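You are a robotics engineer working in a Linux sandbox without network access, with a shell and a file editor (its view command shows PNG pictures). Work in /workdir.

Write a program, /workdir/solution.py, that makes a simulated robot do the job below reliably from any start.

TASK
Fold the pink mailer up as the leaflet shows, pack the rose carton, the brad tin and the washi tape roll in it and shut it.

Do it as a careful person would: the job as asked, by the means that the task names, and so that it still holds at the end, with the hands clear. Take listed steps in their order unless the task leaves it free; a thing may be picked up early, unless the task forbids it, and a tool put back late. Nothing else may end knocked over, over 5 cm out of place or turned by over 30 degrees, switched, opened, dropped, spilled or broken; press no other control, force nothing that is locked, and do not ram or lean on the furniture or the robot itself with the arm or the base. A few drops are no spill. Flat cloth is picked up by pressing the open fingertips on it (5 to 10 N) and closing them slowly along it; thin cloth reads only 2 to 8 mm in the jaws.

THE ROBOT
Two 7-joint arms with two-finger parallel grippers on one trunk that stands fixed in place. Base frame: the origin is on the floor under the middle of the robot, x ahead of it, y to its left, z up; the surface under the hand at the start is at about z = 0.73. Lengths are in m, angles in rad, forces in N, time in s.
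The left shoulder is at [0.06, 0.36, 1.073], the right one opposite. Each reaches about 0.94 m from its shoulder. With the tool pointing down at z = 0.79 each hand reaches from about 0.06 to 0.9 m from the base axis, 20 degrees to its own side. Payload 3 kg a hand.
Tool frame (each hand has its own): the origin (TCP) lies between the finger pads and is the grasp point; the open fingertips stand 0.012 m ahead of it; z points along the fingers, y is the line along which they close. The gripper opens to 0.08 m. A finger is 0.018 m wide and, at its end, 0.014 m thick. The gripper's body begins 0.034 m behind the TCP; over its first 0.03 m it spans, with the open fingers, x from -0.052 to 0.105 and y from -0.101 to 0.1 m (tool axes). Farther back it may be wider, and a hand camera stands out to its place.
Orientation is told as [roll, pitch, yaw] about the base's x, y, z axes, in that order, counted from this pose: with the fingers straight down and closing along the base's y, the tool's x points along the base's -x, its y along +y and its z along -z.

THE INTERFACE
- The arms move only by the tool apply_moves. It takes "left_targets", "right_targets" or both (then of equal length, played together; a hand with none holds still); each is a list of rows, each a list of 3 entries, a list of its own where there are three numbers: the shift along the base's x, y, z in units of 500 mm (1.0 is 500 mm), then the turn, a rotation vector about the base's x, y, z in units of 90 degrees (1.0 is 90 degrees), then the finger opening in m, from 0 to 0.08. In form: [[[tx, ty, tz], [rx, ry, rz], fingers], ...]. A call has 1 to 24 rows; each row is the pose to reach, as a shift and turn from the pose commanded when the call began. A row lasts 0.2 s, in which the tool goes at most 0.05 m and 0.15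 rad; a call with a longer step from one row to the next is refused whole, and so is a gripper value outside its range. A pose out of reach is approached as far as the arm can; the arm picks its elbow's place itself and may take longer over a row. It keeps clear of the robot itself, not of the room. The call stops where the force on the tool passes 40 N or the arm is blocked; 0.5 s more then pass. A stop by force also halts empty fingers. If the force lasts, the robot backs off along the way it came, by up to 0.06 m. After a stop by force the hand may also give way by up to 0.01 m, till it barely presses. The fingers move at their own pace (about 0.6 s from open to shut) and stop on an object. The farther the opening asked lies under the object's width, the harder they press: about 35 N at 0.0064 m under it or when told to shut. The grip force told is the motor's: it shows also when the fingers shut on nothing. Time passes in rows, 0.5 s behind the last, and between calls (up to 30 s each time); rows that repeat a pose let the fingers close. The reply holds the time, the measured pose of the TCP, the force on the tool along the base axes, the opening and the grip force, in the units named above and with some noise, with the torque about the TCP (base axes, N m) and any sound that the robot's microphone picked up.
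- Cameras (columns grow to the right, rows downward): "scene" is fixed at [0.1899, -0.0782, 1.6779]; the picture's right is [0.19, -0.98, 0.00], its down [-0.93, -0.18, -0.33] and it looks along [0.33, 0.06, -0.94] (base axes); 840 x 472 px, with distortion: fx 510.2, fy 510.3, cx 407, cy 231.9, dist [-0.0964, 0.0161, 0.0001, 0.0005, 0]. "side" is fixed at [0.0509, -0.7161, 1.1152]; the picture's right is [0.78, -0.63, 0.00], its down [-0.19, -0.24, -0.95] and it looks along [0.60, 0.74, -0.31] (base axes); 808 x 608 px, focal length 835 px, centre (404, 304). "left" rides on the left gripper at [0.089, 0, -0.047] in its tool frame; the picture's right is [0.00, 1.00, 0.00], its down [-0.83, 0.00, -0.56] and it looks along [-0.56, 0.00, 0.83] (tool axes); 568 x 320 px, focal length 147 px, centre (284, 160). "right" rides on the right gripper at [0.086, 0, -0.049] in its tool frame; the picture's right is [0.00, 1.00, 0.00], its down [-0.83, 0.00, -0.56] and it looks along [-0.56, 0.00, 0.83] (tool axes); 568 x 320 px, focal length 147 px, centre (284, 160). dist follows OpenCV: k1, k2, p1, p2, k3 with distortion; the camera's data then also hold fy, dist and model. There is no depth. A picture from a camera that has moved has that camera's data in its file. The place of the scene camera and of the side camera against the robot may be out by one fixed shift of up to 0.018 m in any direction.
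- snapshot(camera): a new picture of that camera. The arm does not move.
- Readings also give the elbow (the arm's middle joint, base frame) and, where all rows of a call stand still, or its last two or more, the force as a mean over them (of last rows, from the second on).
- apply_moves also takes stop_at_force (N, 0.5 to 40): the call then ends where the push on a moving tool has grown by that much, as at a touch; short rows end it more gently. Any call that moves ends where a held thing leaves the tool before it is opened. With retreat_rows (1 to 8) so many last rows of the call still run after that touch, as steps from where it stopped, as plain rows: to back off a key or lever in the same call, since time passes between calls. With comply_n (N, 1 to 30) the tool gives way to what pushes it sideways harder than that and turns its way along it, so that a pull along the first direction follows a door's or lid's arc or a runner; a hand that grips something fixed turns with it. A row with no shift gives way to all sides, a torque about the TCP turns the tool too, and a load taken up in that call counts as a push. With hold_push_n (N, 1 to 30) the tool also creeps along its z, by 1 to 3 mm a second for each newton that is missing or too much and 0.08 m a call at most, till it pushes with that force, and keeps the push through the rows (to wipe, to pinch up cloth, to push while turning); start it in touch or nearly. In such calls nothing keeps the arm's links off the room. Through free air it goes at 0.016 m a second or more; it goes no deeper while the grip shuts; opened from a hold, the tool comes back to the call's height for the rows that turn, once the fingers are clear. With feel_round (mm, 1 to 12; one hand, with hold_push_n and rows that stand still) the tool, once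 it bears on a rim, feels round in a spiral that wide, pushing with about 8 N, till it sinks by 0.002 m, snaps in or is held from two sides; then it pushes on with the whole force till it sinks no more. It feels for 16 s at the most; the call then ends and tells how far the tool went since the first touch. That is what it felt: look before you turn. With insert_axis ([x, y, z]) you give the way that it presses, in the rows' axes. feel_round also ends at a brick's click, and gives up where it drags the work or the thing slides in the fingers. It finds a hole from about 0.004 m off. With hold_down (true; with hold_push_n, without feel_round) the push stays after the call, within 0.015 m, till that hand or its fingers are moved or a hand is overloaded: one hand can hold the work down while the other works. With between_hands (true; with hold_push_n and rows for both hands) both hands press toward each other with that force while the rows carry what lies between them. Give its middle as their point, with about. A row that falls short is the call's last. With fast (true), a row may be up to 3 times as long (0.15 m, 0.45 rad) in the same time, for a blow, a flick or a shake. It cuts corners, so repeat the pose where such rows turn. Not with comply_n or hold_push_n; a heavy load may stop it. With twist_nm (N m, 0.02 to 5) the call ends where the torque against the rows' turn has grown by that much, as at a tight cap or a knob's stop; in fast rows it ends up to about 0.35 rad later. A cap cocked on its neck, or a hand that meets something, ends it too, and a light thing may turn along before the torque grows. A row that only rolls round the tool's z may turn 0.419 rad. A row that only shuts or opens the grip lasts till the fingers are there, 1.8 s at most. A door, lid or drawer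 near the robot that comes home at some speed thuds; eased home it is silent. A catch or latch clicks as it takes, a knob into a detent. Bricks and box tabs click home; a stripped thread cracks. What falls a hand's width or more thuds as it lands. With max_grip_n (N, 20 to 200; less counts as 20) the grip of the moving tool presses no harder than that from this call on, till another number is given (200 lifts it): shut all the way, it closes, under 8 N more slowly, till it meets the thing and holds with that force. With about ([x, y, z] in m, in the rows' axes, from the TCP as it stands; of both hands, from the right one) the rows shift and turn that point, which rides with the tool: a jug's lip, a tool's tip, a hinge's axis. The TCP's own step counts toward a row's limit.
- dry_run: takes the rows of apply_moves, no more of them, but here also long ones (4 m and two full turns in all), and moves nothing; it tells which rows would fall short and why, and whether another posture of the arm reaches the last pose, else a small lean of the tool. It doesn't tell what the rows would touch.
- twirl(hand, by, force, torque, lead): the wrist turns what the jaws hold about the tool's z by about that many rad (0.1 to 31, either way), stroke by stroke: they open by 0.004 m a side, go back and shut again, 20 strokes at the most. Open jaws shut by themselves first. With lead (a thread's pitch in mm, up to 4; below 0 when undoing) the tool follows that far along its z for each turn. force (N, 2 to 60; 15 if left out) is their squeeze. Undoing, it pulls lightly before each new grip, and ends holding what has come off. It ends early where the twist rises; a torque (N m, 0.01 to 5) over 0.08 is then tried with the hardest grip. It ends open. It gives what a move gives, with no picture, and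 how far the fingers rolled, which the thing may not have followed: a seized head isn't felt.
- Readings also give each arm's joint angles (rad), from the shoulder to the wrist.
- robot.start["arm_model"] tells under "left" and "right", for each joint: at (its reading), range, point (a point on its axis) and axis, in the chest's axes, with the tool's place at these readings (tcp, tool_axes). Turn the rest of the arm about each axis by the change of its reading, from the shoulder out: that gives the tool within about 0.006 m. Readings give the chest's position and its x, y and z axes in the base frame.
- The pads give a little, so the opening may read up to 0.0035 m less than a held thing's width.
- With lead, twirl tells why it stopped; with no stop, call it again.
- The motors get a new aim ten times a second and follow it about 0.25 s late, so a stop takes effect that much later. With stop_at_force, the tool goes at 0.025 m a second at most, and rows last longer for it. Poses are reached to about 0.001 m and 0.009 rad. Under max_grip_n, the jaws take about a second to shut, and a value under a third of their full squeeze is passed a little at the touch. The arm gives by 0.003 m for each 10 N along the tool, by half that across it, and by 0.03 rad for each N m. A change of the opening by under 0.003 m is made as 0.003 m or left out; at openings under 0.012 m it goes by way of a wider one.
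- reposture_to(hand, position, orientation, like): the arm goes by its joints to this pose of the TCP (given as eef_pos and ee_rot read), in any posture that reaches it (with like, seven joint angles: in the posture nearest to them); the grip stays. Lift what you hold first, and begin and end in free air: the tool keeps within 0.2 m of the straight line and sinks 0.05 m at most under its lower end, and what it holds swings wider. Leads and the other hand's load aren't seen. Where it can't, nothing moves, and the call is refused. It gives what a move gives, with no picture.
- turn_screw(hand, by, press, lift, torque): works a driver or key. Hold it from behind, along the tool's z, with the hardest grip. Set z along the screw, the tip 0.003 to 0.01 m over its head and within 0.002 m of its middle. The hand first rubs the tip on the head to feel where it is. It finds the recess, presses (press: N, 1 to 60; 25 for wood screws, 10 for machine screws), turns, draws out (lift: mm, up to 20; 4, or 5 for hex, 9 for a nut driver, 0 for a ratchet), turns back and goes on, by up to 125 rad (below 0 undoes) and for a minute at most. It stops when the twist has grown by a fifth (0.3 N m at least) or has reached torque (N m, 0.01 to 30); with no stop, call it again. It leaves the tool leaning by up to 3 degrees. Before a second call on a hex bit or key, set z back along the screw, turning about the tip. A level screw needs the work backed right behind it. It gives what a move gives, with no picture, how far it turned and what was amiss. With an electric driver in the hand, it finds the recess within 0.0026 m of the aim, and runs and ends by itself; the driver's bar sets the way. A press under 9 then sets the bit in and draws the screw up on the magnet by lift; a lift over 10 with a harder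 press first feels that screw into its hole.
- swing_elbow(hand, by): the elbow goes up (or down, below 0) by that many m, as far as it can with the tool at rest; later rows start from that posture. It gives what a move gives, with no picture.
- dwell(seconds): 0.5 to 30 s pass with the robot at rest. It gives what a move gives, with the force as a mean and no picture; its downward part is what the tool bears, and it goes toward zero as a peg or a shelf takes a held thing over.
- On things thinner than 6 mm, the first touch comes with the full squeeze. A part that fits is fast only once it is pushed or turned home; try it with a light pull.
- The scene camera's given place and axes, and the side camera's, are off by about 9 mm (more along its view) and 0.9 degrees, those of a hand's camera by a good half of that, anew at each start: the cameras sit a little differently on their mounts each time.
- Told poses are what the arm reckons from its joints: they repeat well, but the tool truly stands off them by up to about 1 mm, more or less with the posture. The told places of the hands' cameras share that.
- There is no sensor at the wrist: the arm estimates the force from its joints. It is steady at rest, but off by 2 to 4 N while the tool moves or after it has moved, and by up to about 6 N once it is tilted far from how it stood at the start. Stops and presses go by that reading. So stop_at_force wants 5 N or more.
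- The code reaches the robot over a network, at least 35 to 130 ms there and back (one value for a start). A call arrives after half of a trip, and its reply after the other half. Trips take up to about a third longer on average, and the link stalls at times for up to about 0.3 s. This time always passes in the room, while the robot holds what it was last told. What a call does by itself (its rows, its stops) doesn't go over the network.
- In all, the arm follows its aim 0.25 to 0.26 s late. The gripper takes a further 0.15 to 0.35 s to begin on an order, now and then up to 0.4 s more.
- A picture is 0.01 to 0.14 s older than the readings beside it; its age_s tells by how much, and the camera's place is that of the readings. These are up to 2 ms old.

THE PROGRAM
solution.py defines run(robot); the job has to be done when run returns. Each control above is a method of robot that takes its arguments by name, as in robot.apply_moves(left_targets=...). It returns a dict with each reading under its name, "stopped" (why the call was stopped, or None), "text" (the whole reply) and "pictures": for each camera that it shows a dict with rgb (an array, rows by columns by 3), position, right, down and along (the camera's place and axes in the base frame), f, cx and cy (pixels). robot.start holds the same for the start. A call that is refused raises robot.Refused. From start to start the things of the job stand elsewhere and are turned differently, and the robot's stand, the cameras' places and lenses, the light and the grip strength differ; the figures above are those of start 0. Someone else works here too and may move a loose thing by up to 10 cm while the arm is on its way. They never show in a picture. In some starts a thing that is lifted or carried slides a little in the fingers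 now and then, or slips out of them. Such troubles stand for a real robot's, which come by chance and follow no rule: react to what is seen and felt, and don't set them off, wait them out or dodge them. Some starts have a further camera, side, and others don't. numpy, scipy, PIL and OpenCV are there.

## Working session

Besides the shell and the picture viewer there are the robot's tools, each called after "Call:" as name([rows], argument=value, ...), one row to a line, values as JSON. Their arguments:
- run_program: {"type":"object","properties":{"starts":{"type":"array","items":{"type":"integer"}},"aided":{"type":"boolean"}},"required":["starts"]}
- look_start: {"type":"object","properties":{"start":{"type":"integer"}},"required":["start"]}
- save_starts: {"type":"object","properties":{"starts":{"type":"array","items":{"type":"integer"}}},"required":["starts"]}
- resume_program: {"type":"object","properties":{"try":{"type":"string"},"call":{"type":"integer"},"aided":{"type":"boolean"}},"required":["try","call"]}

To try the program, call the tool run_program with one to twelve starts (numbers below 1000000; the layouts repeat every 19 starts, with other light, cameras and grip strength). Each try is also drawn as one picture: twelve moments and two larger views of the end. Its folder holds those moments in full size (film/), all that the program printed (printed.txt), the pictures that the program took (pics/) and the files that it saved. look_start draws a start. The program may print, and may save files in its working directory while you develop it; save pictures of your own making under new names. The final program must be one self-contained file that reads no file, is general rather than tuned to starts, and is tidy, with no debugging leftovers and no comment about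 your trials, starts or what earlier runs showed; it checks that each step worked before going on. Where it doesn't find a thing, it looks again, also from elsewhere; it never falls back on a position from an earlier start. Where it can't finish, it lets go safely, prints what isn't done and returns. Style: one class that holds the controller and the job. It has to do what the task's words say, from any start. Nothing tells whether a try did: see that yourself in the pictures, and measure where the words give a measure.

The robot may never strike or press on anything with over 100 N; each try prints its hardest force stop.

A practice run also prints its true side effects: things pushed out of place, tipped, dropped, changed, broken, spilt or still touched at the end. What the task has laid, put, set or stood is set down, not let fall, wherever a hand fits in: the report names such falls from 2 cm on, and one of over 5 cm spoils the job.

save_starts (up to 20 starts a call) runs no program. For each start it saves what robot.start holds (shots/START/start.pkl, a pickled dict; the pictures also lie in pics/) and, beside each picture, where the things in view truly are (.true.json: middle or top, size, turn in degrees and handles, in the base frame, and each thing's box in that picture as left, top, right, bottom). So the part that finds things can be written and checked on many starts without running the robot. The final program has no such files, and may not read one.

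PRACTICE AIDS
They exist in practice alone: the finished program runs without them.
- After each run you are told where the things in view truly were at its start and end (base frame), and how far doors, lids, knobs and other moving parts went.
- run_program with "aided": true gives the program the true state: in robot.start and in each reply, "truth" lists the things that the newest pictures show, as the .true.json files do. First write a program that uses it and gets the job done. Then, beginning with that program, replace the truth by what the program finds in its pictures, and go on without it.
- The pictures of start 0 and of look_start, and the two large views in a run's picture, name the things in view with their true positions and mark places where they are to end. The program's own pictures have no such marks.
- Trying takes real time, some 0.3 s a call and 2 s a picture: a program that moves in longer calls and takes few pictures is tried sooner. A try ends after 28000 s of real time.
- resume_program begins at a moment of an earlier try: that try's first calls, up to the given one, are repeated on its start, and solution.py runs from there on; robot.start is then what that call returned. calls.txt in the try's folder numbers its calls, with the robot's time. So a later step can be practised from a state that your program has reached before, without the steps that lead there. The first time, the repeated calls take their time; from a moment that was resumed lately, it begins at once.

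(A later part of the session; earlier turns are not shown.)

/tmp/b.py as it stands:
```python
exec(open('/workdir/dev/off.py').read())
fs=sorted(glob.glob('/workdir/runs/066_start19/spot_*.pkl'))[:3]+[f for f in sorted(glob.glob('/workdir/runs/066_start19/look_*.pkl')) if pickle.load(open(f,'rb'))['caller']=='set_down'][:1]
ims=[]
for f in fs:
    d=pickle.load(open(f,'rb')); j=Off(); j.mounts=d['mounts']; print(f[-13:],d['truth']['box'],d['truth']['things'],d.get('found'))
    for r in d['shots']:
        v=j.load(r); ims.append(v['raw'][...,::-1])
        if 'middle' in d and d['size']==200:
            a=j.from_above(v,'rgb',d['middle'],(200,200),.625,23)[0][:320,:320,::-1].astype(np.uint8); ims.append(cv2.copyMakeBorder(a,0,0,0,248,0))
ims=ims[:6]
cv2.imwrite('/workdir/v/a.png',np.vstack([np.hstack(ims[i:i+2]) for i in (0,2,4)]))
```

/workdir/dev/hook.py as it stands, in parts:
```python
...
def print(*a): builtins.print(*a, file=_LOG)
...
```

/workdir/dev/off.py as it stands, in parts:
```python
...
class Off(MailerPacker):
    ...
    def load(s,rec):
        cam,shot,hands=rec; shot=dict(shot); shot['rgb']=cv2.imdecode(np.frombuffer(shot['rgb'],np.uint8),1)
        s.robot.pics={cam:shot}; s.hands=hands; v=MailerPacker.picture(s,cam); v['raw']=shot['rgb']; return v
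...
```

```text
truly, at the end (base frame, m): pink mailer middle [0.47, -0.108, 0.732], turned -89.0 degrees; rose carton middle [0.487, -0.071, 0.744], turned -178.0 degrees; pink mailer inside top [0.474, -0.108, 0.733], turned -89.0 degrees; brad tin middle [0.494, -0.133, 0.743], turned 166.0 degrees; washi tape roll middle [0.453, -0.114, 0.743], turned 167.0 degrees; pink mailer left wall top middle [0.469, -0.028, 0.784], turned to 94.9 degrees (shut 90.0, open 0.0); pink mailer right wall top middle [0.471, -0.188, 0.785], turned to 90.3 degrees (shut 90.0, open 0.0); pink mailer left outer wall middle [0.469, -0.024, 0.758], turned to 89.5 degrees (shut 90.0, open 0.0); pink mailer right outer wall middle [0.471, -0.191, 0.758], turned to 89.5 degrees (shut 90.0, open 0.0); pink mailer left lid wing middle [0.47, -0.04, 0.763], turned to 101.1 degrees (shut 90.0, open 0.0); pink mailer left inner wall middle [0.469, -0.031, 0.758], turned to 84.3 degrees (shut 90.0, open 0.0); pink mailer right inner wall middle [0.471, -0.184, 0.759], turned to 89.0 degrees (shut 90.0, open 0.0); pink mailer left front ear middle [0.439, -0.028, 0.757], turned to 89.4 degrees (shut 90.0, open 0.0); pink mailer right lid wing middle [0.471, -0.175, 0.764], turned to 103.3 degrees (shut 90.0, open 0.0); pink mailer right front ear middle [0.441, -0.188, 0.757], turned to 89.4 degrees (shut 90.0, open 0.0); pink mailer left back ear middle [0.498, -0.027, 0.756], turned to 89.4 degrees (shut 90.0, open 0.0)
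truly, parts that move: pink mailer left inner wall turns from 90 (shut) to 0 (open) degrees: -0 at the start, -0 to 99 on the way, 84.3 at the end; pink mailer left back ear turns from 90 (shut) to 0 (open) degrees: 0 at the start, -28 to 113.9 on the way, 89.4 at the end; pink mailer left wall top turns from 90 (shut) to 0 (open) degrees: -0 at the start, -0 to 98.1 on the way, 94.9 at the end; pink mailer left outer wall turns from 90 (shut) to 0 (open) degrees: -0 at the start, -0 to 90.5 on the way, 89.5 at the end; pink mailer left lid wing turns from 90 (shut) to 0 (open) degrees: 0 at the start, -2 to 172 on the way, 101.1 at the end; pink mailer left front ear turns from 90 (shut) to 0 (open) degrees: -0 at the start, -20.9 to 111.8 on the way, 89.4 at the end; pink mailer back wall turns from 90 (shut) to 0 (open) degrees: -0 at the start, -0 to 149.5 on the way, 91.1 at the end; pink mailer lid turns from 90 (shut) to 0 (open) degrees: -0 at the start, -65.8 to 91.5 on the way, 91.5 at the end
The mailer is folded, packed and shut.

start 215: the program ran to its end; ended at 77 s after 69 calls; force stops 0; side effects: none; picture: runs/087_start215/film.png
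truly, at the start (base frame, m): pink mailer middle [0.463, -0.129, 0.731], turned -77.0 degrees; rose carton middle [0.435, 0.184, 0.746], turned 128.0 degrees; pink mailer inside top [0.467, -0.128, 0.733], turned -77.0 degrees; brad tin middle [0.511, 0.231, 0.746], turned 122.0 degrees; washi tape roll middle [0.587, 0.279, 0.746], turned 122.0 degrees; small project board middle [0.511, 0.231, 0.733], turned 122.0 degrees; pink mailer back wall middle [0.54, -0.111, 0.731], turned to -0.0 degrees (shut 90.0, open 0.0); pink mailer right back ear middle [0.561, -0.211, 0.731], turned to 0.0 degrees (shut 90.0, open 0.0); pink mailer right outer wall middle [0.489, -0.236, 0.731], turned to -0.0 degrees (shut 90.0, open 0.0); pink mailer lid middle [0.614, -0.094, 0.731], turned to -0.0 degrees (shut 90.0, open 0.0); pink mailer right lid wing middle [0.635, -0.182, 0.731], turned to 0.0 degrees (shut 90.0, open 0.0); pink mailer right wall top middle [0.495, -0.265, 0.731], turned to -0.0 degrees (shut 90.0, open 0.0); pink mailer front wall middle [0.388, -0.147, 0.731], turned to 0.0 degrees (shut 90.0, open 0.0); pink mailer left back ear middle [0.515, -0.012, 0.731], turned to 0.0 degrees (shut 90.0, open 0.0); pink mailer right inner wall middle [0.502, -0.293, 0.731], turned to -0.0 degrees (shut 90.0, open 0.0); pink mailer right front ear middle [0.412, -0.246, 0.731], turned to -0.0 degrees (shut 90.0, open 0.0)
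truly, at the end (base frame, m): pink mailer middle [0.463, -0.129, 0.731], turned -77.0 degrees; rose carton middle [0.435, 0.184, 0.746], turned 128.0 degrees; pink mailer inside top [0.467, -0.128, 0.733], turned -77.0 degrees; brad tin middle [0.511, 0.231, 0.746], turned 122.0 degrees; washi tape roll middle [0.587, 0.279, 0.746], turned 122.0 degrees; pink mailer left lid wing middle [0.594, -0.005, 0.731], turned to 0.0 degrees (shut 90.0, open 0.0); pink mailer right inner wall middle [0.502, -0.293, 0.731], turned to -0.0 degrees (shut 90.0, open 0.0); pink mailer right back ear middle [0.561, -0.211, 0.731], turned to 0.0 degrees (shut 90.0, open 0.0); pink mailer right wall top middle [0.495, -0.265, 0.731], turned to -0.0 degrees (shut 90.0, open 0.0); pink mailer left back ear middle [0.515, -0.012, 0.731], turned to 0.0 degrees (shut 90.0, open 0.0); pink mailer right outer wall middle [0.489, -0.236, 0.731], turned to -0.0 degrees (shut 90.0, open 0.0); pink mailer right lid wing middle [0.635, -0.182, 0.731], turned to 0.0 degrees (shut 90.0, open 0.0); pink mailer left wall top middle [0.431, 0.007, 0.731], turned to -0.0 degrees (shut 90.0, open 0.0); pink mailer left outer wall middle [0.438, -0.022, 0.731], turned to -0.0 degrees (shut 90.0, open 0.0); pink mailer left inner wall middle [0.425, 0.036, 0.731], turned to -0.0 degrees (shut 90.0, open 0.0); pink mailer lid middle [0.614, -0.094, 0.731], turned to -0.0 degrees (shut 90.0, open 0.0)
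truly, parts that move: pink mailer back wall turns from 90 (shut) to 0 (open) degrees: -0 at the start, -0 to -0 on the way, -0 at the end; pink mailer right back ear turns from 90 (shut) to 0 (open) degrees: 0 at the start, 0 to 0 on the way, 0 at the end; pink mailer right outer wall turns from 90 (shut) to 0 (open) degrees: -0 at the start, -0 to -0 on the way, -0 at the end; pink mailer lid turns from 90 (shut) to 0 (open) degrees: -0 at the start, -0 to -0 on the way, -0 at the end; pink mailer right lid wing turns from 90 (shut) to 0 (open) degrees: 0 at the start, 0 to 0 on the way, 0 at the end; pink mailer right wall top turns from 90 (shut) to 0 (open) degrees: -0 at the start, -0 to -0 on the way, -0 at the end; pink mailer front wall turns from 90 (shut) to 0 (open) degrees: 0 at the start, 0 to 0 on the way, 0 at the end; pink mailer left back ear turns from 90 (shut) to 0 (open) degrees: 0 at the start, 0 to 0 on the way, 0 at the end
Not done: the flat mailer was not found
```

```bash
cd /workdir; cmp solution.py /tmp/solution_v12_final.py && echo same; ls runs/087_start215/pics | grep png | tr '\n' ' '; python3 - <<'EOF'
from PIL import Image
import glob
fs=sorted(glob.glob('runs/087_start215/pics/*.png'))
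fs=[f for f in fs if 'side' not in f and not f.split('/')[-1].startswith('000')][:9]
im=Image.new('RGB',(568*3,320*3))
for i,f in enumerate(fs): im.paste(Image.open(f).resize((568,320)),(568*(i%3),320*(i//3)))
im.save('/tmp/a.png'); print(fs)
EOF
```

```text
same
000_left.png 000_right.png 000_scene.png 000_side.png 008_left.png 009_right.png 010_scene.png 012_left.png 013_right.png 016_left.png 017_right.png 019_left.png 020_right.png 026_left.png 027_right.png 028_scene.png 030_left.png 031_right.png 034_left.png 035_right.png 037_left.png 038_right.png 044_left.png 045_right.png 046_scene.png 048_left.png 049_right.png 052_left.png 053_right.png 055_left.png 056_right.png 062_left.png 063_right.png 064_scene.png 066_left.png 067_right.png 070_left.png 071_right.png 073_left.png 074_right.png ['runs/087_start215/pics/008_left.png', 'runs/087_start215/pics/009_right.png', 'runs/087_start215/pics/010_scene.png', 'runs/087_start215/pics/012_left.png', 'runs/087_start215/pics/013_right.png', 'runs/087_start215/pics/016_left.png', 'runs/087_start215/pics/017_right.png', 'runs/087_start215/pics/019_left.png', 'runs/087_start215/pics/020_right.png']
```

View /tmp/a.png

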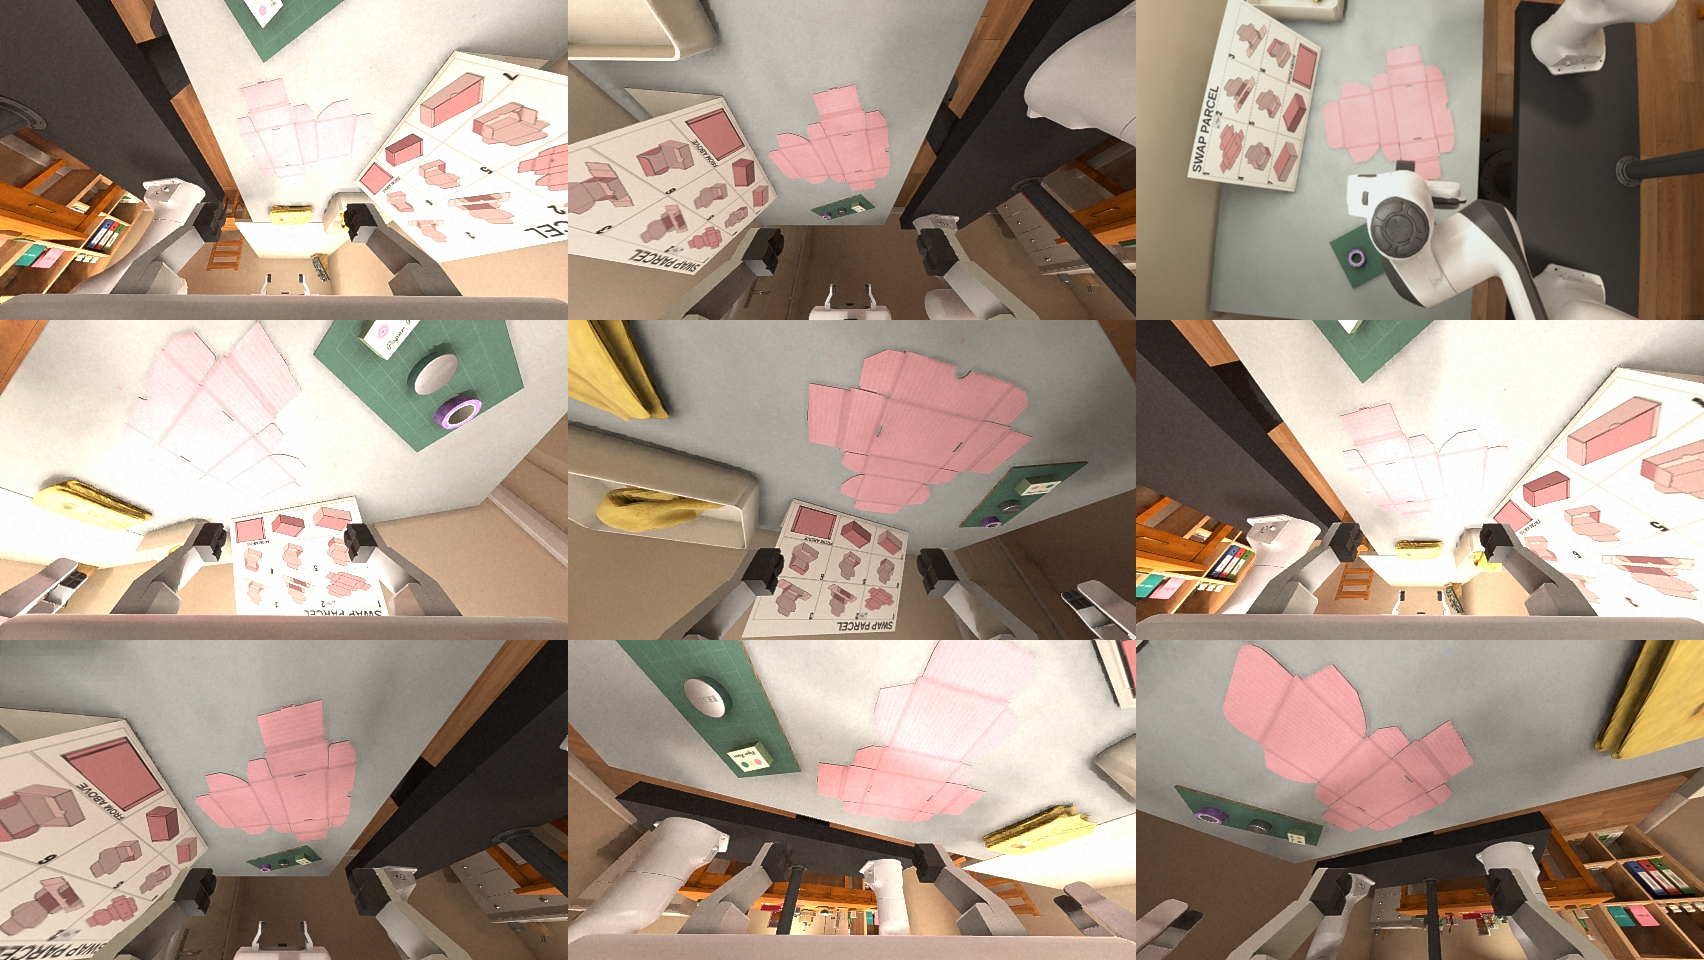

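```bash
cd /workdir && python3 - <<'EOF'
from PIL import Image, ImageDraw
import glob, json
im=Image.new('RGB',(200*8,200*4)); dr=ImageDraw.Draw(im)
for row,(s,b) in enumerate(((198,(.463,-.165)),(197,(.472,-.117)))):
    k=0
    for f in sorted(glob.glob('runs/087_start%d/pics/*_left.json'%s)):
        n=int(f.split('/')[-1][:3]); j=json.load(open(f)); p=j['position']
        if n<400 or abs(p[0]-b[0])>.02 or abs(p[1]-b[1]-.3*(p[2]-.73))>.02 or p[2]<.93 or k>=16: continue
        w=55 if p[2]>1 else 70
        xy=(200*(k%8),200*(2*row+k//8))
        im.paste(Image.open(f[:-4]+'png').crop((284-w,112-w,284+w,112+w)).resize((200,200),Image.BICUBIC),xy); dr.text(xy,'%d #%d'%(s,n),fill=(0,0,255)); k+=1
im.save('/tmp/a.png')
EOF
```

```text
(no output)
```

View /tmp/a.png

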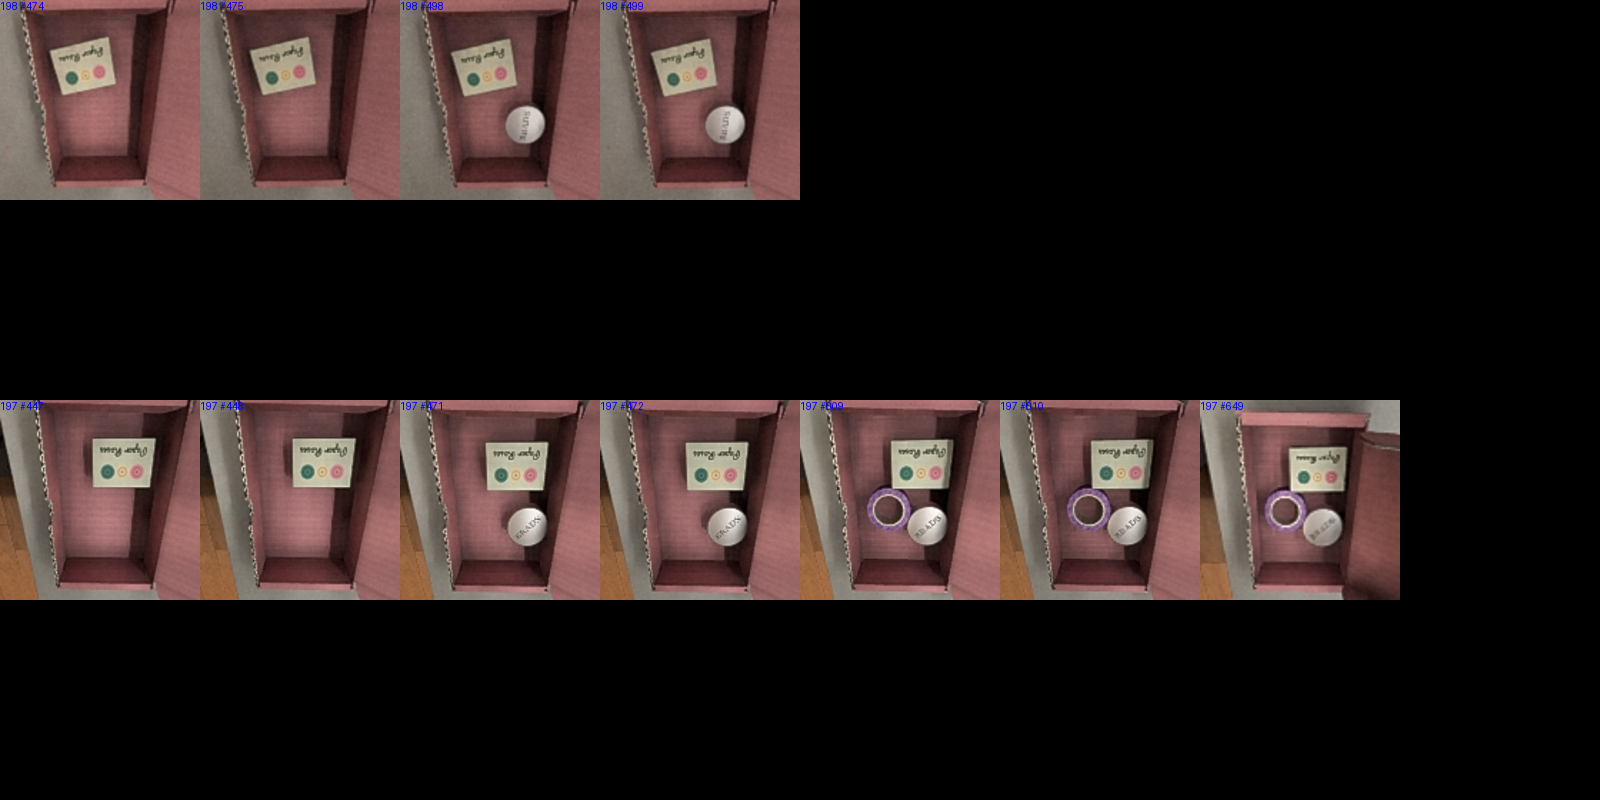

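```bash
cd /workdir; cmp solution.py /tmp/solution_v12_final.py && echo same; wc -l src/*.py; ls runs | tail -15; cat /tmp/e4.py; cat dev/b.py; uptime
```

```text
same
  163 src/1_geometry.py
  192 src/2_control.py
  362 src/3_vision.py
   83 src/4_things.py
  428 src/5_fold.py
  364 src/6_shut.py
   89 src/7_run.py
 1681 total
086_start173
086_start182
086_start196
087_start197
087_start198
087_start199
087_start200
087_start201
087_start202
087_start203
087_start204
087_start205
087_start206
087_start207
087_start215
import sys,re; sys.path.insert(0,'/workdir/dev')
from sub import sub
def between(f,a,b,new):
    import glob
    f=glob.glob('/workdir/src/%s*.py'%f)[0]; s=open(f).read(); assert s.count(a)==1,(a,s.count(a)); i=s.index(a); j=s.index(b,i) if b else len(s); open(f,'w').write(s[:i]+new+s[j:])
"""python3 dev/b.py [final | aided override norecover until=... state=GLOB[,GLOB] extra=FILE]"""
import sys, glob, base64, pickle, zlib, json, os
import numpy as np
src=''.join(open(f).read()+('\n' if i<6 else '') for i,f in enumerate(sorted(glob.glob('/workdir/src/[1-7]*.py'))))
src=src.replace('\n\n\n\nclass','\n\n\nclass').replace('\n\n\n    # ---','\n\n    # ---')
if sys.argv[1:]!=['final']:
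    D={}
    for a in sys.argv[1:]:
        k,_,v=a.partition('='); D[k]=v or True
    if 'state' in D:
        S=[]
        for g in D['state'].split(','):
            for f in sorted(glob.glob('/workdir/runs/'+g)):
                st=pickle.load(open(f,'rb')); d=os.path.dirname(f); n=d.split('start')[-1]
                if st.get('obstacles') is not None and len(st['obstacles'])==2: st['obstacles']=(st['obstacles'][0],st['obstacles'][1][0,0],0)
                key=json.load(open(sorted(glob.glob('/workdir/runs/*_start%s/pics/*_scene.json'%n))[0]))['position']
                print('resume at',f[14:]); S.append((key,base64.b64encode(zlib.compress(pickle.dumps(st))).decode()))
        D['state']=S
    src+='\n\nDEV = %r\n'%D+open('/workdir/dev/hook.py').read()
    if 'extra' in D: src+='\n'+open('/workdir/'+D['extra']).read()
open('/workdir/solution.py','w').write(src)
compile(src,'solution.py','exec')
 07:56:23 up 1 day,  9:00,  0 users,  load average: 0.04, 0.02, 0.09
```

```bash
cd /workdir; cat src/3_*.py
```

```text
    # ------------------------------------------------------------------ pictures

    def picture(self, camera):
        """A new picture, with its camera's place, colour maps, and a mask of what the hands leave in view."""
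        shot = self.robot.snapshot(camera=camera)['pictures'][camera]
        view = {
            'camera': camera, 'rgb': cv2.GaussianBlur(shot['rgb'].astype(np.float32), (0, 0), .7),
            'place': (vec(*shot['position']) - vec(0, 0, TABLE_HEIGHT)) * 1000,
            'axes': np.array([shot['right'], shot['down'], shot['along']], float),
            'focal': vec(shot['f'], shot.get('fy', shot['f'])), 'middle': vec(shot['cx'], shot['cy']) - .5,
            'lens': shot.get('dist'), 'hands': {hand: self.measured(hand) for hand in HANDS},
        }
        view['open'] = self.hand_mask(view)
        rgb = self.balanced(view)
        red, green, blue = np.log(rgb + 8).transpose(2, 0, 1)
        warm, cool = red - green, blue - green
        pink = np.clip((np.minimum(warm, .75 * warm + 2.5 * cool) + .02) / .16, 0, 1) * (cool < .1 + .5 * warm)
        return {**view, 'rgb': rgb, 'warm': warm, 'cool': cool, 'pink': pink, 'rosy': rgb @ np.float32([1, -2.5, 1.5])}

    def balanced(self, view):
        """A picture without its camera's colour cast, which is learnt from the table in that camera's first one."""
        camera, rgb = view['camera'], view['rgb']
        if camera not in self.gains:
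            table, seen, _ = self.from_above(view, 'rgb', (615, -100), (370, 800), 10)
            colour = np.log(table[seen] + 8)
            self.gains[camera] = np.exp(TABLE_TINT - np.median(colour - colour[:, 1:2], 0)).astype(np.float32)
        return np.where(rgb.min(2, keepdims=True) > 240, rgb, (rgb + 8) * self.gains[camera] - 8)

    def camera_pose(self, view, mounts=None):
        correction = (mounts or self.mounts)[view['camera']]
        axes = Rotation.from_rotvec(correction[3:], degrees=True).as_matrix() @ view['axes']
        return view['place'] + correction[:3] @ view['axes'], axes

    def project(self, view, points, mounts=None):
        """The pixels of world points, and their depths."""
        place, axes = self.camera_pose(view, mounts)
        local = (points - place) @ axes.T
        flat = local[..., :2] / np.maximum(local[..., 2:], 1)
        if view['lens'] is not None:
            k1, k2, _, _, k3 = view['lens']
            square = np.minimum((flat ** 2).sum(-1, keepdims=True), 1.5)
            flat = flat * (1 + k1 * square + k2 * square ** 2 + k3 * square ** 3)
        return view['middle'] + view['focal'] * flat, local[..., 2]

    @staticmethod
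    def sample(image, pixels):
        pixels = np.clip(pixels, -1e4, 1e4).astype(np.float32)
        return cv2.remap(image, pixels[..., 0], pixels[..., 1], cv2.INTER_LINEAR)

    def hand_mask(self, view):
        mask = np.ones(view['rgb'].shape[:2], np.float32)
        for hand, (place, axes, opening) in view['hands'].items():
            blocks = [((-34, -105, -100), (34, 105, -31))]
            for sign in (-1, 1):
                blocks += [((-12, sign * (opening / 2 - 3), -12), (12, sign * (opening / 2 + 20), 15)),
                           ((-14, sign * (opening / 2 - 3), -34), (14, sign * (opening / 2 + 30), -8))]
            if hand != view['camera']:
                blocks += [((-58, -55, -330), (55, 55, -56)), ((30, -22, -92), (115, 22, -36))]
            for low, high in blocks:
                points = np.stack(np.meshgrid(*np.linspace(low, high, 5).T), -1).reshape(-1, 3)
                pixels, depth = self.project(view, points @ axes.T + place)
                if (depth > 15).sum() > 2:
                    cv2.fillConvexPoly(mask, cv2.convexHull(pixels[depth > 15].astype(np.int32)), 0)
        return mask

    def from_above(self, view, key, middle, size, cell, height=0.):
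        """One of a picture's maps on a level plane (rows along y, columns along x), and where it is seen."""
        xs, ys = (middle[i] + cell * np.arange(-int(size[i] / 2 / cell), int(size[i] / 2 / cell) + 1) for i in (0, 1))
        grid = np.dstack([*np.meshgrid(xs, ys), np.full((len(ys), len(xs)), height)])
        pixels, depth = self.project(view, grid)
        return self.sample(view[key], pixels), (self.sample(view['open'], pixels) > .99) & (depth > 20), grid

    def vantage(self, hand, middle, apart=125, height=200, turn=0):
        """A pose from which a hand's camera looks in at a place from that hand's side."""
        sign = 1 if hand == 'left' else -1
        heading = rz(sign * (90 + turn))
        place = vec(middle[0], middle[1] + sign * apart, height) + heading @ vec(50, 0, 0)
        return place, heading @ ry(13) @ rz(180) @ DOWN, 80

    # ------------------------------------------------------------------ the mailer's model in pictures

    @staticmethod
    def sample_pattern():
        """A map of the flat blank by panel number, and points along the panels' rims with their outward normals."""
        pattern, rim = np.zeros((600, 600), np.uint8), []
        for number, (_, _, _, outline) in enumerate(PANELS.values()):
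            corners = np.array(outline, float)
            cv2.fillPoly(pattern, [np.round(corners + 300).astype(np.int32)], number + 1)
            way = np.sign(cv2.contourArea(corners.astype(np.float32), True))
            for start, end in zip(corners, np.roll(corners, -1, 0)):
                length = np.linalg.norm(end - start)
                normal, count = way * vec(end[1] - start[1], start[0] - end[0]) / length, int(length / 5) + 1
                rim += [(number, *(start + (end - start) * (i + .5) / count), *normal) for i in range(count)]
        rim = np.array(rim)
        numbers = rim[:, 0].astype(int)
        beyond = np.round(rim[:, 1:3] + 1.4 * rim[:, 3:5] + 300).astype(int)
        names = list(PANELS)
        joined = [other > 0 and (PANELS[names[own]][0] == names[other - 1] or PANELS[names[other - 1]][0] == names[own])
                  for own, other in zip(numbers, pattern[beyond[:, 1], beyond[:, 0]])]
        return pattern, {'panel': numbers, 'point': np.c_[rim[:, 1:3], np.full(len(rim), CARD / 2)],
                         'normal': np.c_[rim[:, 3:5], np.zeros(len(rim))], 'crease': np.array(joined)}

    @staticmethod
    def placed_panels(box, folds):
        frames, heading = panel_frames(folds).values(), rz(box[2])
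        return (np.array([heading @ axes for axes, _ in frames]),
                np.array([heading @ shift for _, shift in frames]) + vec(box[0], box[1], 0))

    def silhouette(self, view, panels, shrink=1):
        numbers = self.rim['panel']
        points = np.einsum('nij,nj->ni', panels[0][numbers], self.rim['point']) + panels[1][numbers]
        pixels, depth = self.project(view, points)
        pixels = (np.clip((pixels + .5) / shrink - .5, -2000, 2000) * 8).astype(np.int32)
        mask = np.zeros([size // shrink for size in view['pink'].shape], np.uint8)
        for number in range(len(PANELS)):
            outline = pixels[(numbers == number) & (depth > 10)]
            if len(outline) > 2:
                cv2.fillPoly(mask, [outline], 1, shift=3)
        return mask

    def search_shape(self, views, loose, stray):
        """Bring the model's silhouette over the pink of the pictures, by trying shifts and fold angles."""
        votes = [cv2.resize((2 * view['pink'] - 1) * view['open'], None, fx=.5, fy=.5, interpolation=cv2.INTER_AREA)
                 for view in views]
        expected = dict(self.folds)

        def score(box, folds):
            panels = self.placed_panels(box, folds)
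            cover = sum(vote[self.silhouette(view, panels, 2) > 0].sum() for view, vote in zip(views, votes))
            return cover - sum(.6 * abs(folds[name] - expected[name]) for name in loose)

        if stray > 32:
            shifts = [vec(x, y, turn) for x in range(-120, 121, 24) for y in range(-120, 121, 24)
                      for turn in range(-45, 46, 15)]
            self.box = self.box + max(shifts, key=lambda shift: score(self.box + shift, self.folds))
        best = score(self.box, self.folds)
        for size in [size for size in (32, 16, 8, 4, 2) if size <= stray] or [0]:
            for _ in range(8 if size else 0):
                trials = [self.box + sign * size * step for step in np.diag([1, 1, .4]) for sign in (-1, 1)]
                scores = [score(box, self.folds) for box in trials]
                if max(scores) <= best:
                    break
                best, self.box = max(scores), trials[int(np.argmax(scores))]
            if size == 8 and 'back' in loose and 'lid' in loose:
                shapes = [{**self.folds, 'back': a, 'lid': b} for a in range(0, 91, 9) for b in range(-54, 91, 9)]
                self.folds = max([self.folds] + shapes, key=lambda folds: score(self.box, folds))
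                best = score(self.box, self.folds)
            for name in loose if size <= 8 else ():
                angles = self.folds[name] + vec(-7, -3, 3, 7)
                if size in (8, 0) or size == stray:
                    angles = np.r_[angles, np.arange(-60 if name == 'lid' else 0, 116, 8)]
                for angle in angles:
                    trial = score(self.box, {**self.folds, name: angle})
                    if trial > best:
                        best, self.folds[name] = trial, angle

    def visible_rim(self, view, panels):
        """The rim points at which a picture should change from pink to something else."""
        numbers, eye = self.rim['panel'], self.camera_pose(view)[0]
        eyes = np.einsum('nji,nj->ni', panels[0], eye - panels[1])
        sight = eyes[numbers] - self.rim['point']
        sight /= np.linalg.norm(sight, axis=1, keepdims=True)
        facing = np.sign(sight[:, 2:]) * vec(0, 0, 1)
        toward = (sight * self.rim['normal']).sum(1, keepdims=True)
        round_fold = self.rim['normal'] * np.abs(sight[:, 2:]) - facing * toward
        round_fold /= np.linalg.norm(round_fold, axis=1, keepdims=True) + 1e-9
        local = self.rim['point'] + CARD / 2 * np.where(self.rim['crease'][:, None], round_fold, facing)

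        def placed(points):
            return np.einsum('nij,nj->ni', panels[0][numbers], points) + panels[1][numbers]

        points = placed(local)
        pixels, depth = self.project(view, points)
        tangent = self.project(view, placed(local + np.cross(vec(0, 0, 1), self.rim['normal'])))[0] - pixels
        outward = self.project(view, placed(local + self.rim['normal']))[0] - pixels
        normal = tangent[:, ::-1] * (1, -1) / (np.linalg.norm(tangent, axis=1, keepdims=True) + 1e-9)
        normal *= np.sign((normal * outward).sum(1, keepdims=True))
        seen = (depth > 25) & (np.abs(sight[:, 2]) > .12)
        for offset in (-4, 4):
            seen &= self.sample(view['open'], (pixels + offset * normal)[None])[0] > .99
        for number, (axes, shift, own_eye) in enumerate(zip(*panels, eyes)):
            ray = (points - shift) @ axes - own_eye
            share = (CARD / 2 - own_eye[2]) / np.where(np.abs(ray[:, 2]) < 1e-6, 1e-6, ray[:, 2])
            cells = np.clip(own_eye[:2] + share[:, None] * ray[:, :2] + 300.5, 0, 599).astype(int)
            seen &= ~((numbers != number) & (share > 0) & ((1 - share) * depth > 2.5)
                      & (self.pattern[cells[:, 1], cells[:, 0]] == number + 1))
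        mask = self.silhouette(view, panels)
        outline = self.sample(mask, (pixels + 3 * normal)[None])[0] == 0
        cut_face = ~self.rim['crease'] & (toward[:, 0] * CARD * view['focal'][0] > 1.2 * depth)
        keep = np.flatnonzero(seen & (outline | cut_face))
        return {'index': keep, 'local': local[keep], 'pixel': pixels[keep], 'normal': normal[keep],
                'weight': np.where(outline[keep], 1, .4)}

    def match_rim(self, view, panels, reach):
        """The visible rim points, each with the nearby place where the pink of the picture ends."""
        rim = self.visible_rim(view, panels)
        if not len(rim['index']):
            return None
        steps = np.arange(-reach - 2, reach + 2.1, .5)
        lines = rim['pixel'][:, None] + steps[:, None] * rim['normal'][:, None]
        along = rim['normal'][:, None, ::-1] * (1, -1)
        pink, rosy = (np.mean([self.sample(view[key], lines + i * along) for i in (-1, 0, 1)], 0)
                      for key in ('pink', 'rosy'))
        drop = pink[:, :-8] - np.minimum(pink[:, 8:], pink[:, 6:-2])
        slope = rosy[:, 2:-6] - rosy[:, 6:-2]
        merit = np.clip(drop - .3, 0, .5) * np.clip(slope, 0, None) * np.exp(-.5 * (steps[4:-4] / reach) ** 2)
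        best, each = np.clip(merit.argmax(1), 1, merit.shape[1] - 2), np.arange(len(merit))
        before, peak, after = (slope[each, best + i] for i in (-1, 0, 1))
        fine = np.clip((after - before) / np.maximum(2 * (2 * peak - before - after), 1e-3), -1.5, 1.5)
        rim['found'] = rim['pixel'] + (steps[4:-4][best] + .5 * fine - GLOW)[:, None] * rim['normal']
        rim['matched'] = merit[each, best] > .5
        return rim

    def fit_model(self, views, slack, cameras=(), reaches=(8, 5, 3, 2, 2)):
        """Fit the mailer's place, the folds named in slack and these cameras' mounts to the edges in pictures.

        Tells what share of the model's outline the hands' cameras found."""
        names = list(slack)

        def unpack(values):
            mounts = dict(zip(cameras, values[3 + len(names):].reshape(-1, 6)))
            return values[:3], {**self.folds, **dict(zip(names, values[3:]))}, {**self.mounts, **mounts}

        def misses(values):
            box, folds, mounts = unpack(values)
            axes, shifts = self.placed_panels(box, folds)
            parts = []
            for view, rim in matches:
                numbers = self.rim['panel'][rim['index']]
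                points = np.einsum('nij,nj->ni', axes[numbers], rim['local']) + shifts[numbers]
                parts.append(((self.project(view, points, mounts)[0] - rim['found']) * rim['normal']).sum(1))
            return np.concatenate(parts)

        values = np.concatenate([self.box, [self.folds[name] for name in names], *(self.mounts[c] for c in cameras)])
        prior = np.r_[values[:3 + len(names)], np.zeros(6 * len(cameras))]
        spread = np.r_[5, 5, 3, list(slack.values()), [6, 6, 6, .7, .7, .7] * len(cameras)]
        for reach in reaches:
            panels = self.placed_panels(self.box, self.folds)
            matches = [(view, rim) for view in views for rim in [self.match_rim(view, panels, reach)] if rim]
            if not matches:
                return 0.
            weight, matched = (np.concatenate([rim[key] for _, rim in matches]) for key in ('weight', 'matched'))
            near = np.concatenate([np.full(len(rim['index']), view['camera'] in HANDS) for view, rim in matches])
            miss = misses(values)
            jacobian = np.array([(misses(values + .05 * unit) - miss) / .05 for unit in np.eye(len(values))]).T
            change = np.zeros(len(values))
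            for cut in reach * vec(1.5, 1, .8, .7):
                trust = np.where(near, .5, 1) * weight * matched
                trust *= np.clip(1 - ((miss + jacobian @ change) / cut) ** 2, 0, 1) ** 2
                change = -np.linalg.solve((jacobian.T * trust) @ jacobian + np.diag(spread ** -2.),
                                          (jacobian.T * trust) @ miss + (values - prior) / spread ** 2)
            values = values + change
            self.box, self.folds, self.mounts = unpack(values)
        return (weight * near) @ (matched & (np.abs(miss + jacobian @ change) < 1.2)) / max(weight @ near, 1)

    def look(self, *loose, stray=8):
        """Measure the mailer with all cameras. The folds named may be far from what is expected.

        The search goes by the hands' cameras, and for the wings, which these see face on, by the scene camera too."""
        views = [self.picture(camera) for camera in CAMERAS]
        searched = views if set(WINGS) & set(loose) else views[:2]
        box, folds, fits = self.box, self.folds, []
        for reach in (stray, 32, 120):
            self.box, self.folds = box.copy(), dict(folds)
            self.search_shape(searched, loose, reach)
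            fits.append((self.fit_model(views, self.slack(loose)) - .05 * len(fits), self.box, self.folds))
            if fits[-1][0] > .68:
                break
        match, self.box, self.folds = max(fits, key=lambda fit: fit[0])
        if match < (.3 if self.holder else .43):
            self.box, self.folds = box, folds
            raise RuntimeError('the mailer is not seen as expected')

    def slack(self, loose):
        """How far each fold may be off: little while it is still flat or is locked in the box."""
        return {name: 10 if name in loose else 1 if self.fixed(name) or abs(angle) < 3 else 4
                for name, angle in self.folds.items()}

    def fixed(self, name):
        """Whether a latched side holds this fold square."""
        return any(name in ('front', 'back') or name.startswith(SIDES[side]) and 'wing' not in name
                   for side in self.locked)

    def note_latch(self, side):
        self.locked.add(side)
        self.folds.update({name: 90 for name in self.folds if self.fixed(name)}, front=89, back=88)

    # ------------------------------------------------------------------ finding the blank and the free table

    def footprint(self, yaw, cell):
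        half = int(290 / cell)
        mask = np.zeros((2 * half + 1, 2 * half + 1), np.float32)
        for _, _, _, outline in PANELS.values():
            corners = np.array(outline) @ rz(yaw)[:2, :2].T / cell + half
            cv2.fillPoly(mask, [np.round(corners).astype(np.int32)], 1)
        return mask

    def match_blank(self, views):
        """The place of the flat blank in these pictures, or None."""
        layers = [self.from_above(view, 'pink', (550, -50), (900, 1400), 8, CARD) for view in views]
        pink, grid = np.max([layer * seen for layer, seen, _ in layers], 0), layers[0][2]
        best, box = .55, None
        for yaw in range(-270, 90, 5):
            shape = self.footprint(yaw, 8)
            kernel = (2 * shape - cv2.dilate(shape, np.ones((7, 7)))) / shape.sum()
            _, score, _, (column, row) = cv2.minMaxLoc(cv2.filter2D(pink, -1, kernel, borderType=cv2.BORDER_CONSTANT))
            if score > best:
                best, box = score, vec(*grid[row, column, :2], yaw)
        return box

    def find_blank(self):
        """Find the flat blank, and learn from pictures of it how the hands' cameras truly sit."""
        self.move({hand: [(vec(480, -300 * side, 300), DOWN, 80)] for side, hand in SIDES.items()})
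        for middle in ((470, -130), (430, -250), (500, 0), (470, -130)):
            for hand in HANDS:
                self.swing_to(hand, self.vantage(hand, middle, 170, 300), 40)
            views = [self.picture(camera) for camera in CAMERAS]
            self.box = self.match_blank(views)
            if self.box is None:
                continue
            middle = self.world((vec(0, 45, 0), DOWN, 0))[0]
            middle[0] = np.clip(middle[0], 450, 540)
            for turn in (65, 0, -65):
                self.move({hand: [self.vantage(hand, middle, 130, 220, turn)] for hand in HANDS})
                views += [self.picture(hand) for hand in HANDS]
            self.mounts = {camera: np.zeros(6) for camera in CAMERAS}
            self.search_shape(views[3:], (), 16)
            if self.fit_model(views, {}, CAMERAS, (12, 8, 8, 5, 3, 2, 2)) > .75:
                self.map_table(views)
                return
        raise RuntimeError('the flat mailer was not found')

    def map_table(self, views):
        """Mark what is not bare table, by the vote of several pictures, and find the board with the things on it."""
        against, total, green = 0, 0, 0
        for view in views:
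            warm, seen, grid = self.from_above(view, 'warm', (550, -100), (800, 1500), 5)
            cool, light = (self.from_above(view, key, (550, -100), (800, 1500), 5)[0] for key in ('cool', 'rgb'))
            local = np.clip((grid - vec(*self.box[:2], 0)) @ rz(self.box[2]) + 300, 0, 599).astype(int)
            blank, around = (cv2.dilate(self.pattern, np.ones((size, size)))[local[..., 1], local[..., 0]] > 0
                             for size in (25, 70))
            table, light = around & ~blank & seen, light.sum(2)
            if table.sum() < 100:
                continue
            warm, cool = warm - np.median(warm[table]), cool - np.median(cool[table])
            other = (np.hypot(warm, cool) > .16) | (light < .35 * np.median(light[table]))
            against, total, green = against + (other & seen & ~blank), total + seen, green + (seen & (warm < -.2))
        self.obstacles = cv2.medianBlur((against > .55 * total).astype(np.uint8), 3), grid
        count, _, stats, middles = cv2.connectedComponentsWithStats((green > .5 * total).astype(np.uint8))
        if count > 1:
            self.board = grid[0, 0, :2] + 5 * middles[1 + stats[1:, cv2.CC_STAT_AREA].argmax()]

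    def free_spot(self, wish, near, far, left, right, nearest=440):
        """The place closest to the wish that has so much bare table before, behind, left and right of it."""
        blocked, grid = self.obstacles
        kernel = np.ones(((left + right) // 5 + 1, (near + far) // 5 + 1), np.float32)
        crowding = cv2.filter2D(blocked.astype(np.float32), -1, kernel, anchor=(near // 5, right // 5))
        offset = grid[..., :2] - wish
        cost = 4 * crowding + np.hypot(2 * offset[..., 0], offset[..., 1]) + 30 * np.maximum(offset[..., 0], 0)
        cost[(np.abs(grid[..., 1] - self.box[1]) > 300) | (grid[..., 0] < nearest)] = np.inf
        return grid[np.unravel_index(cost.argmin(), cost.shape)][:2]
```

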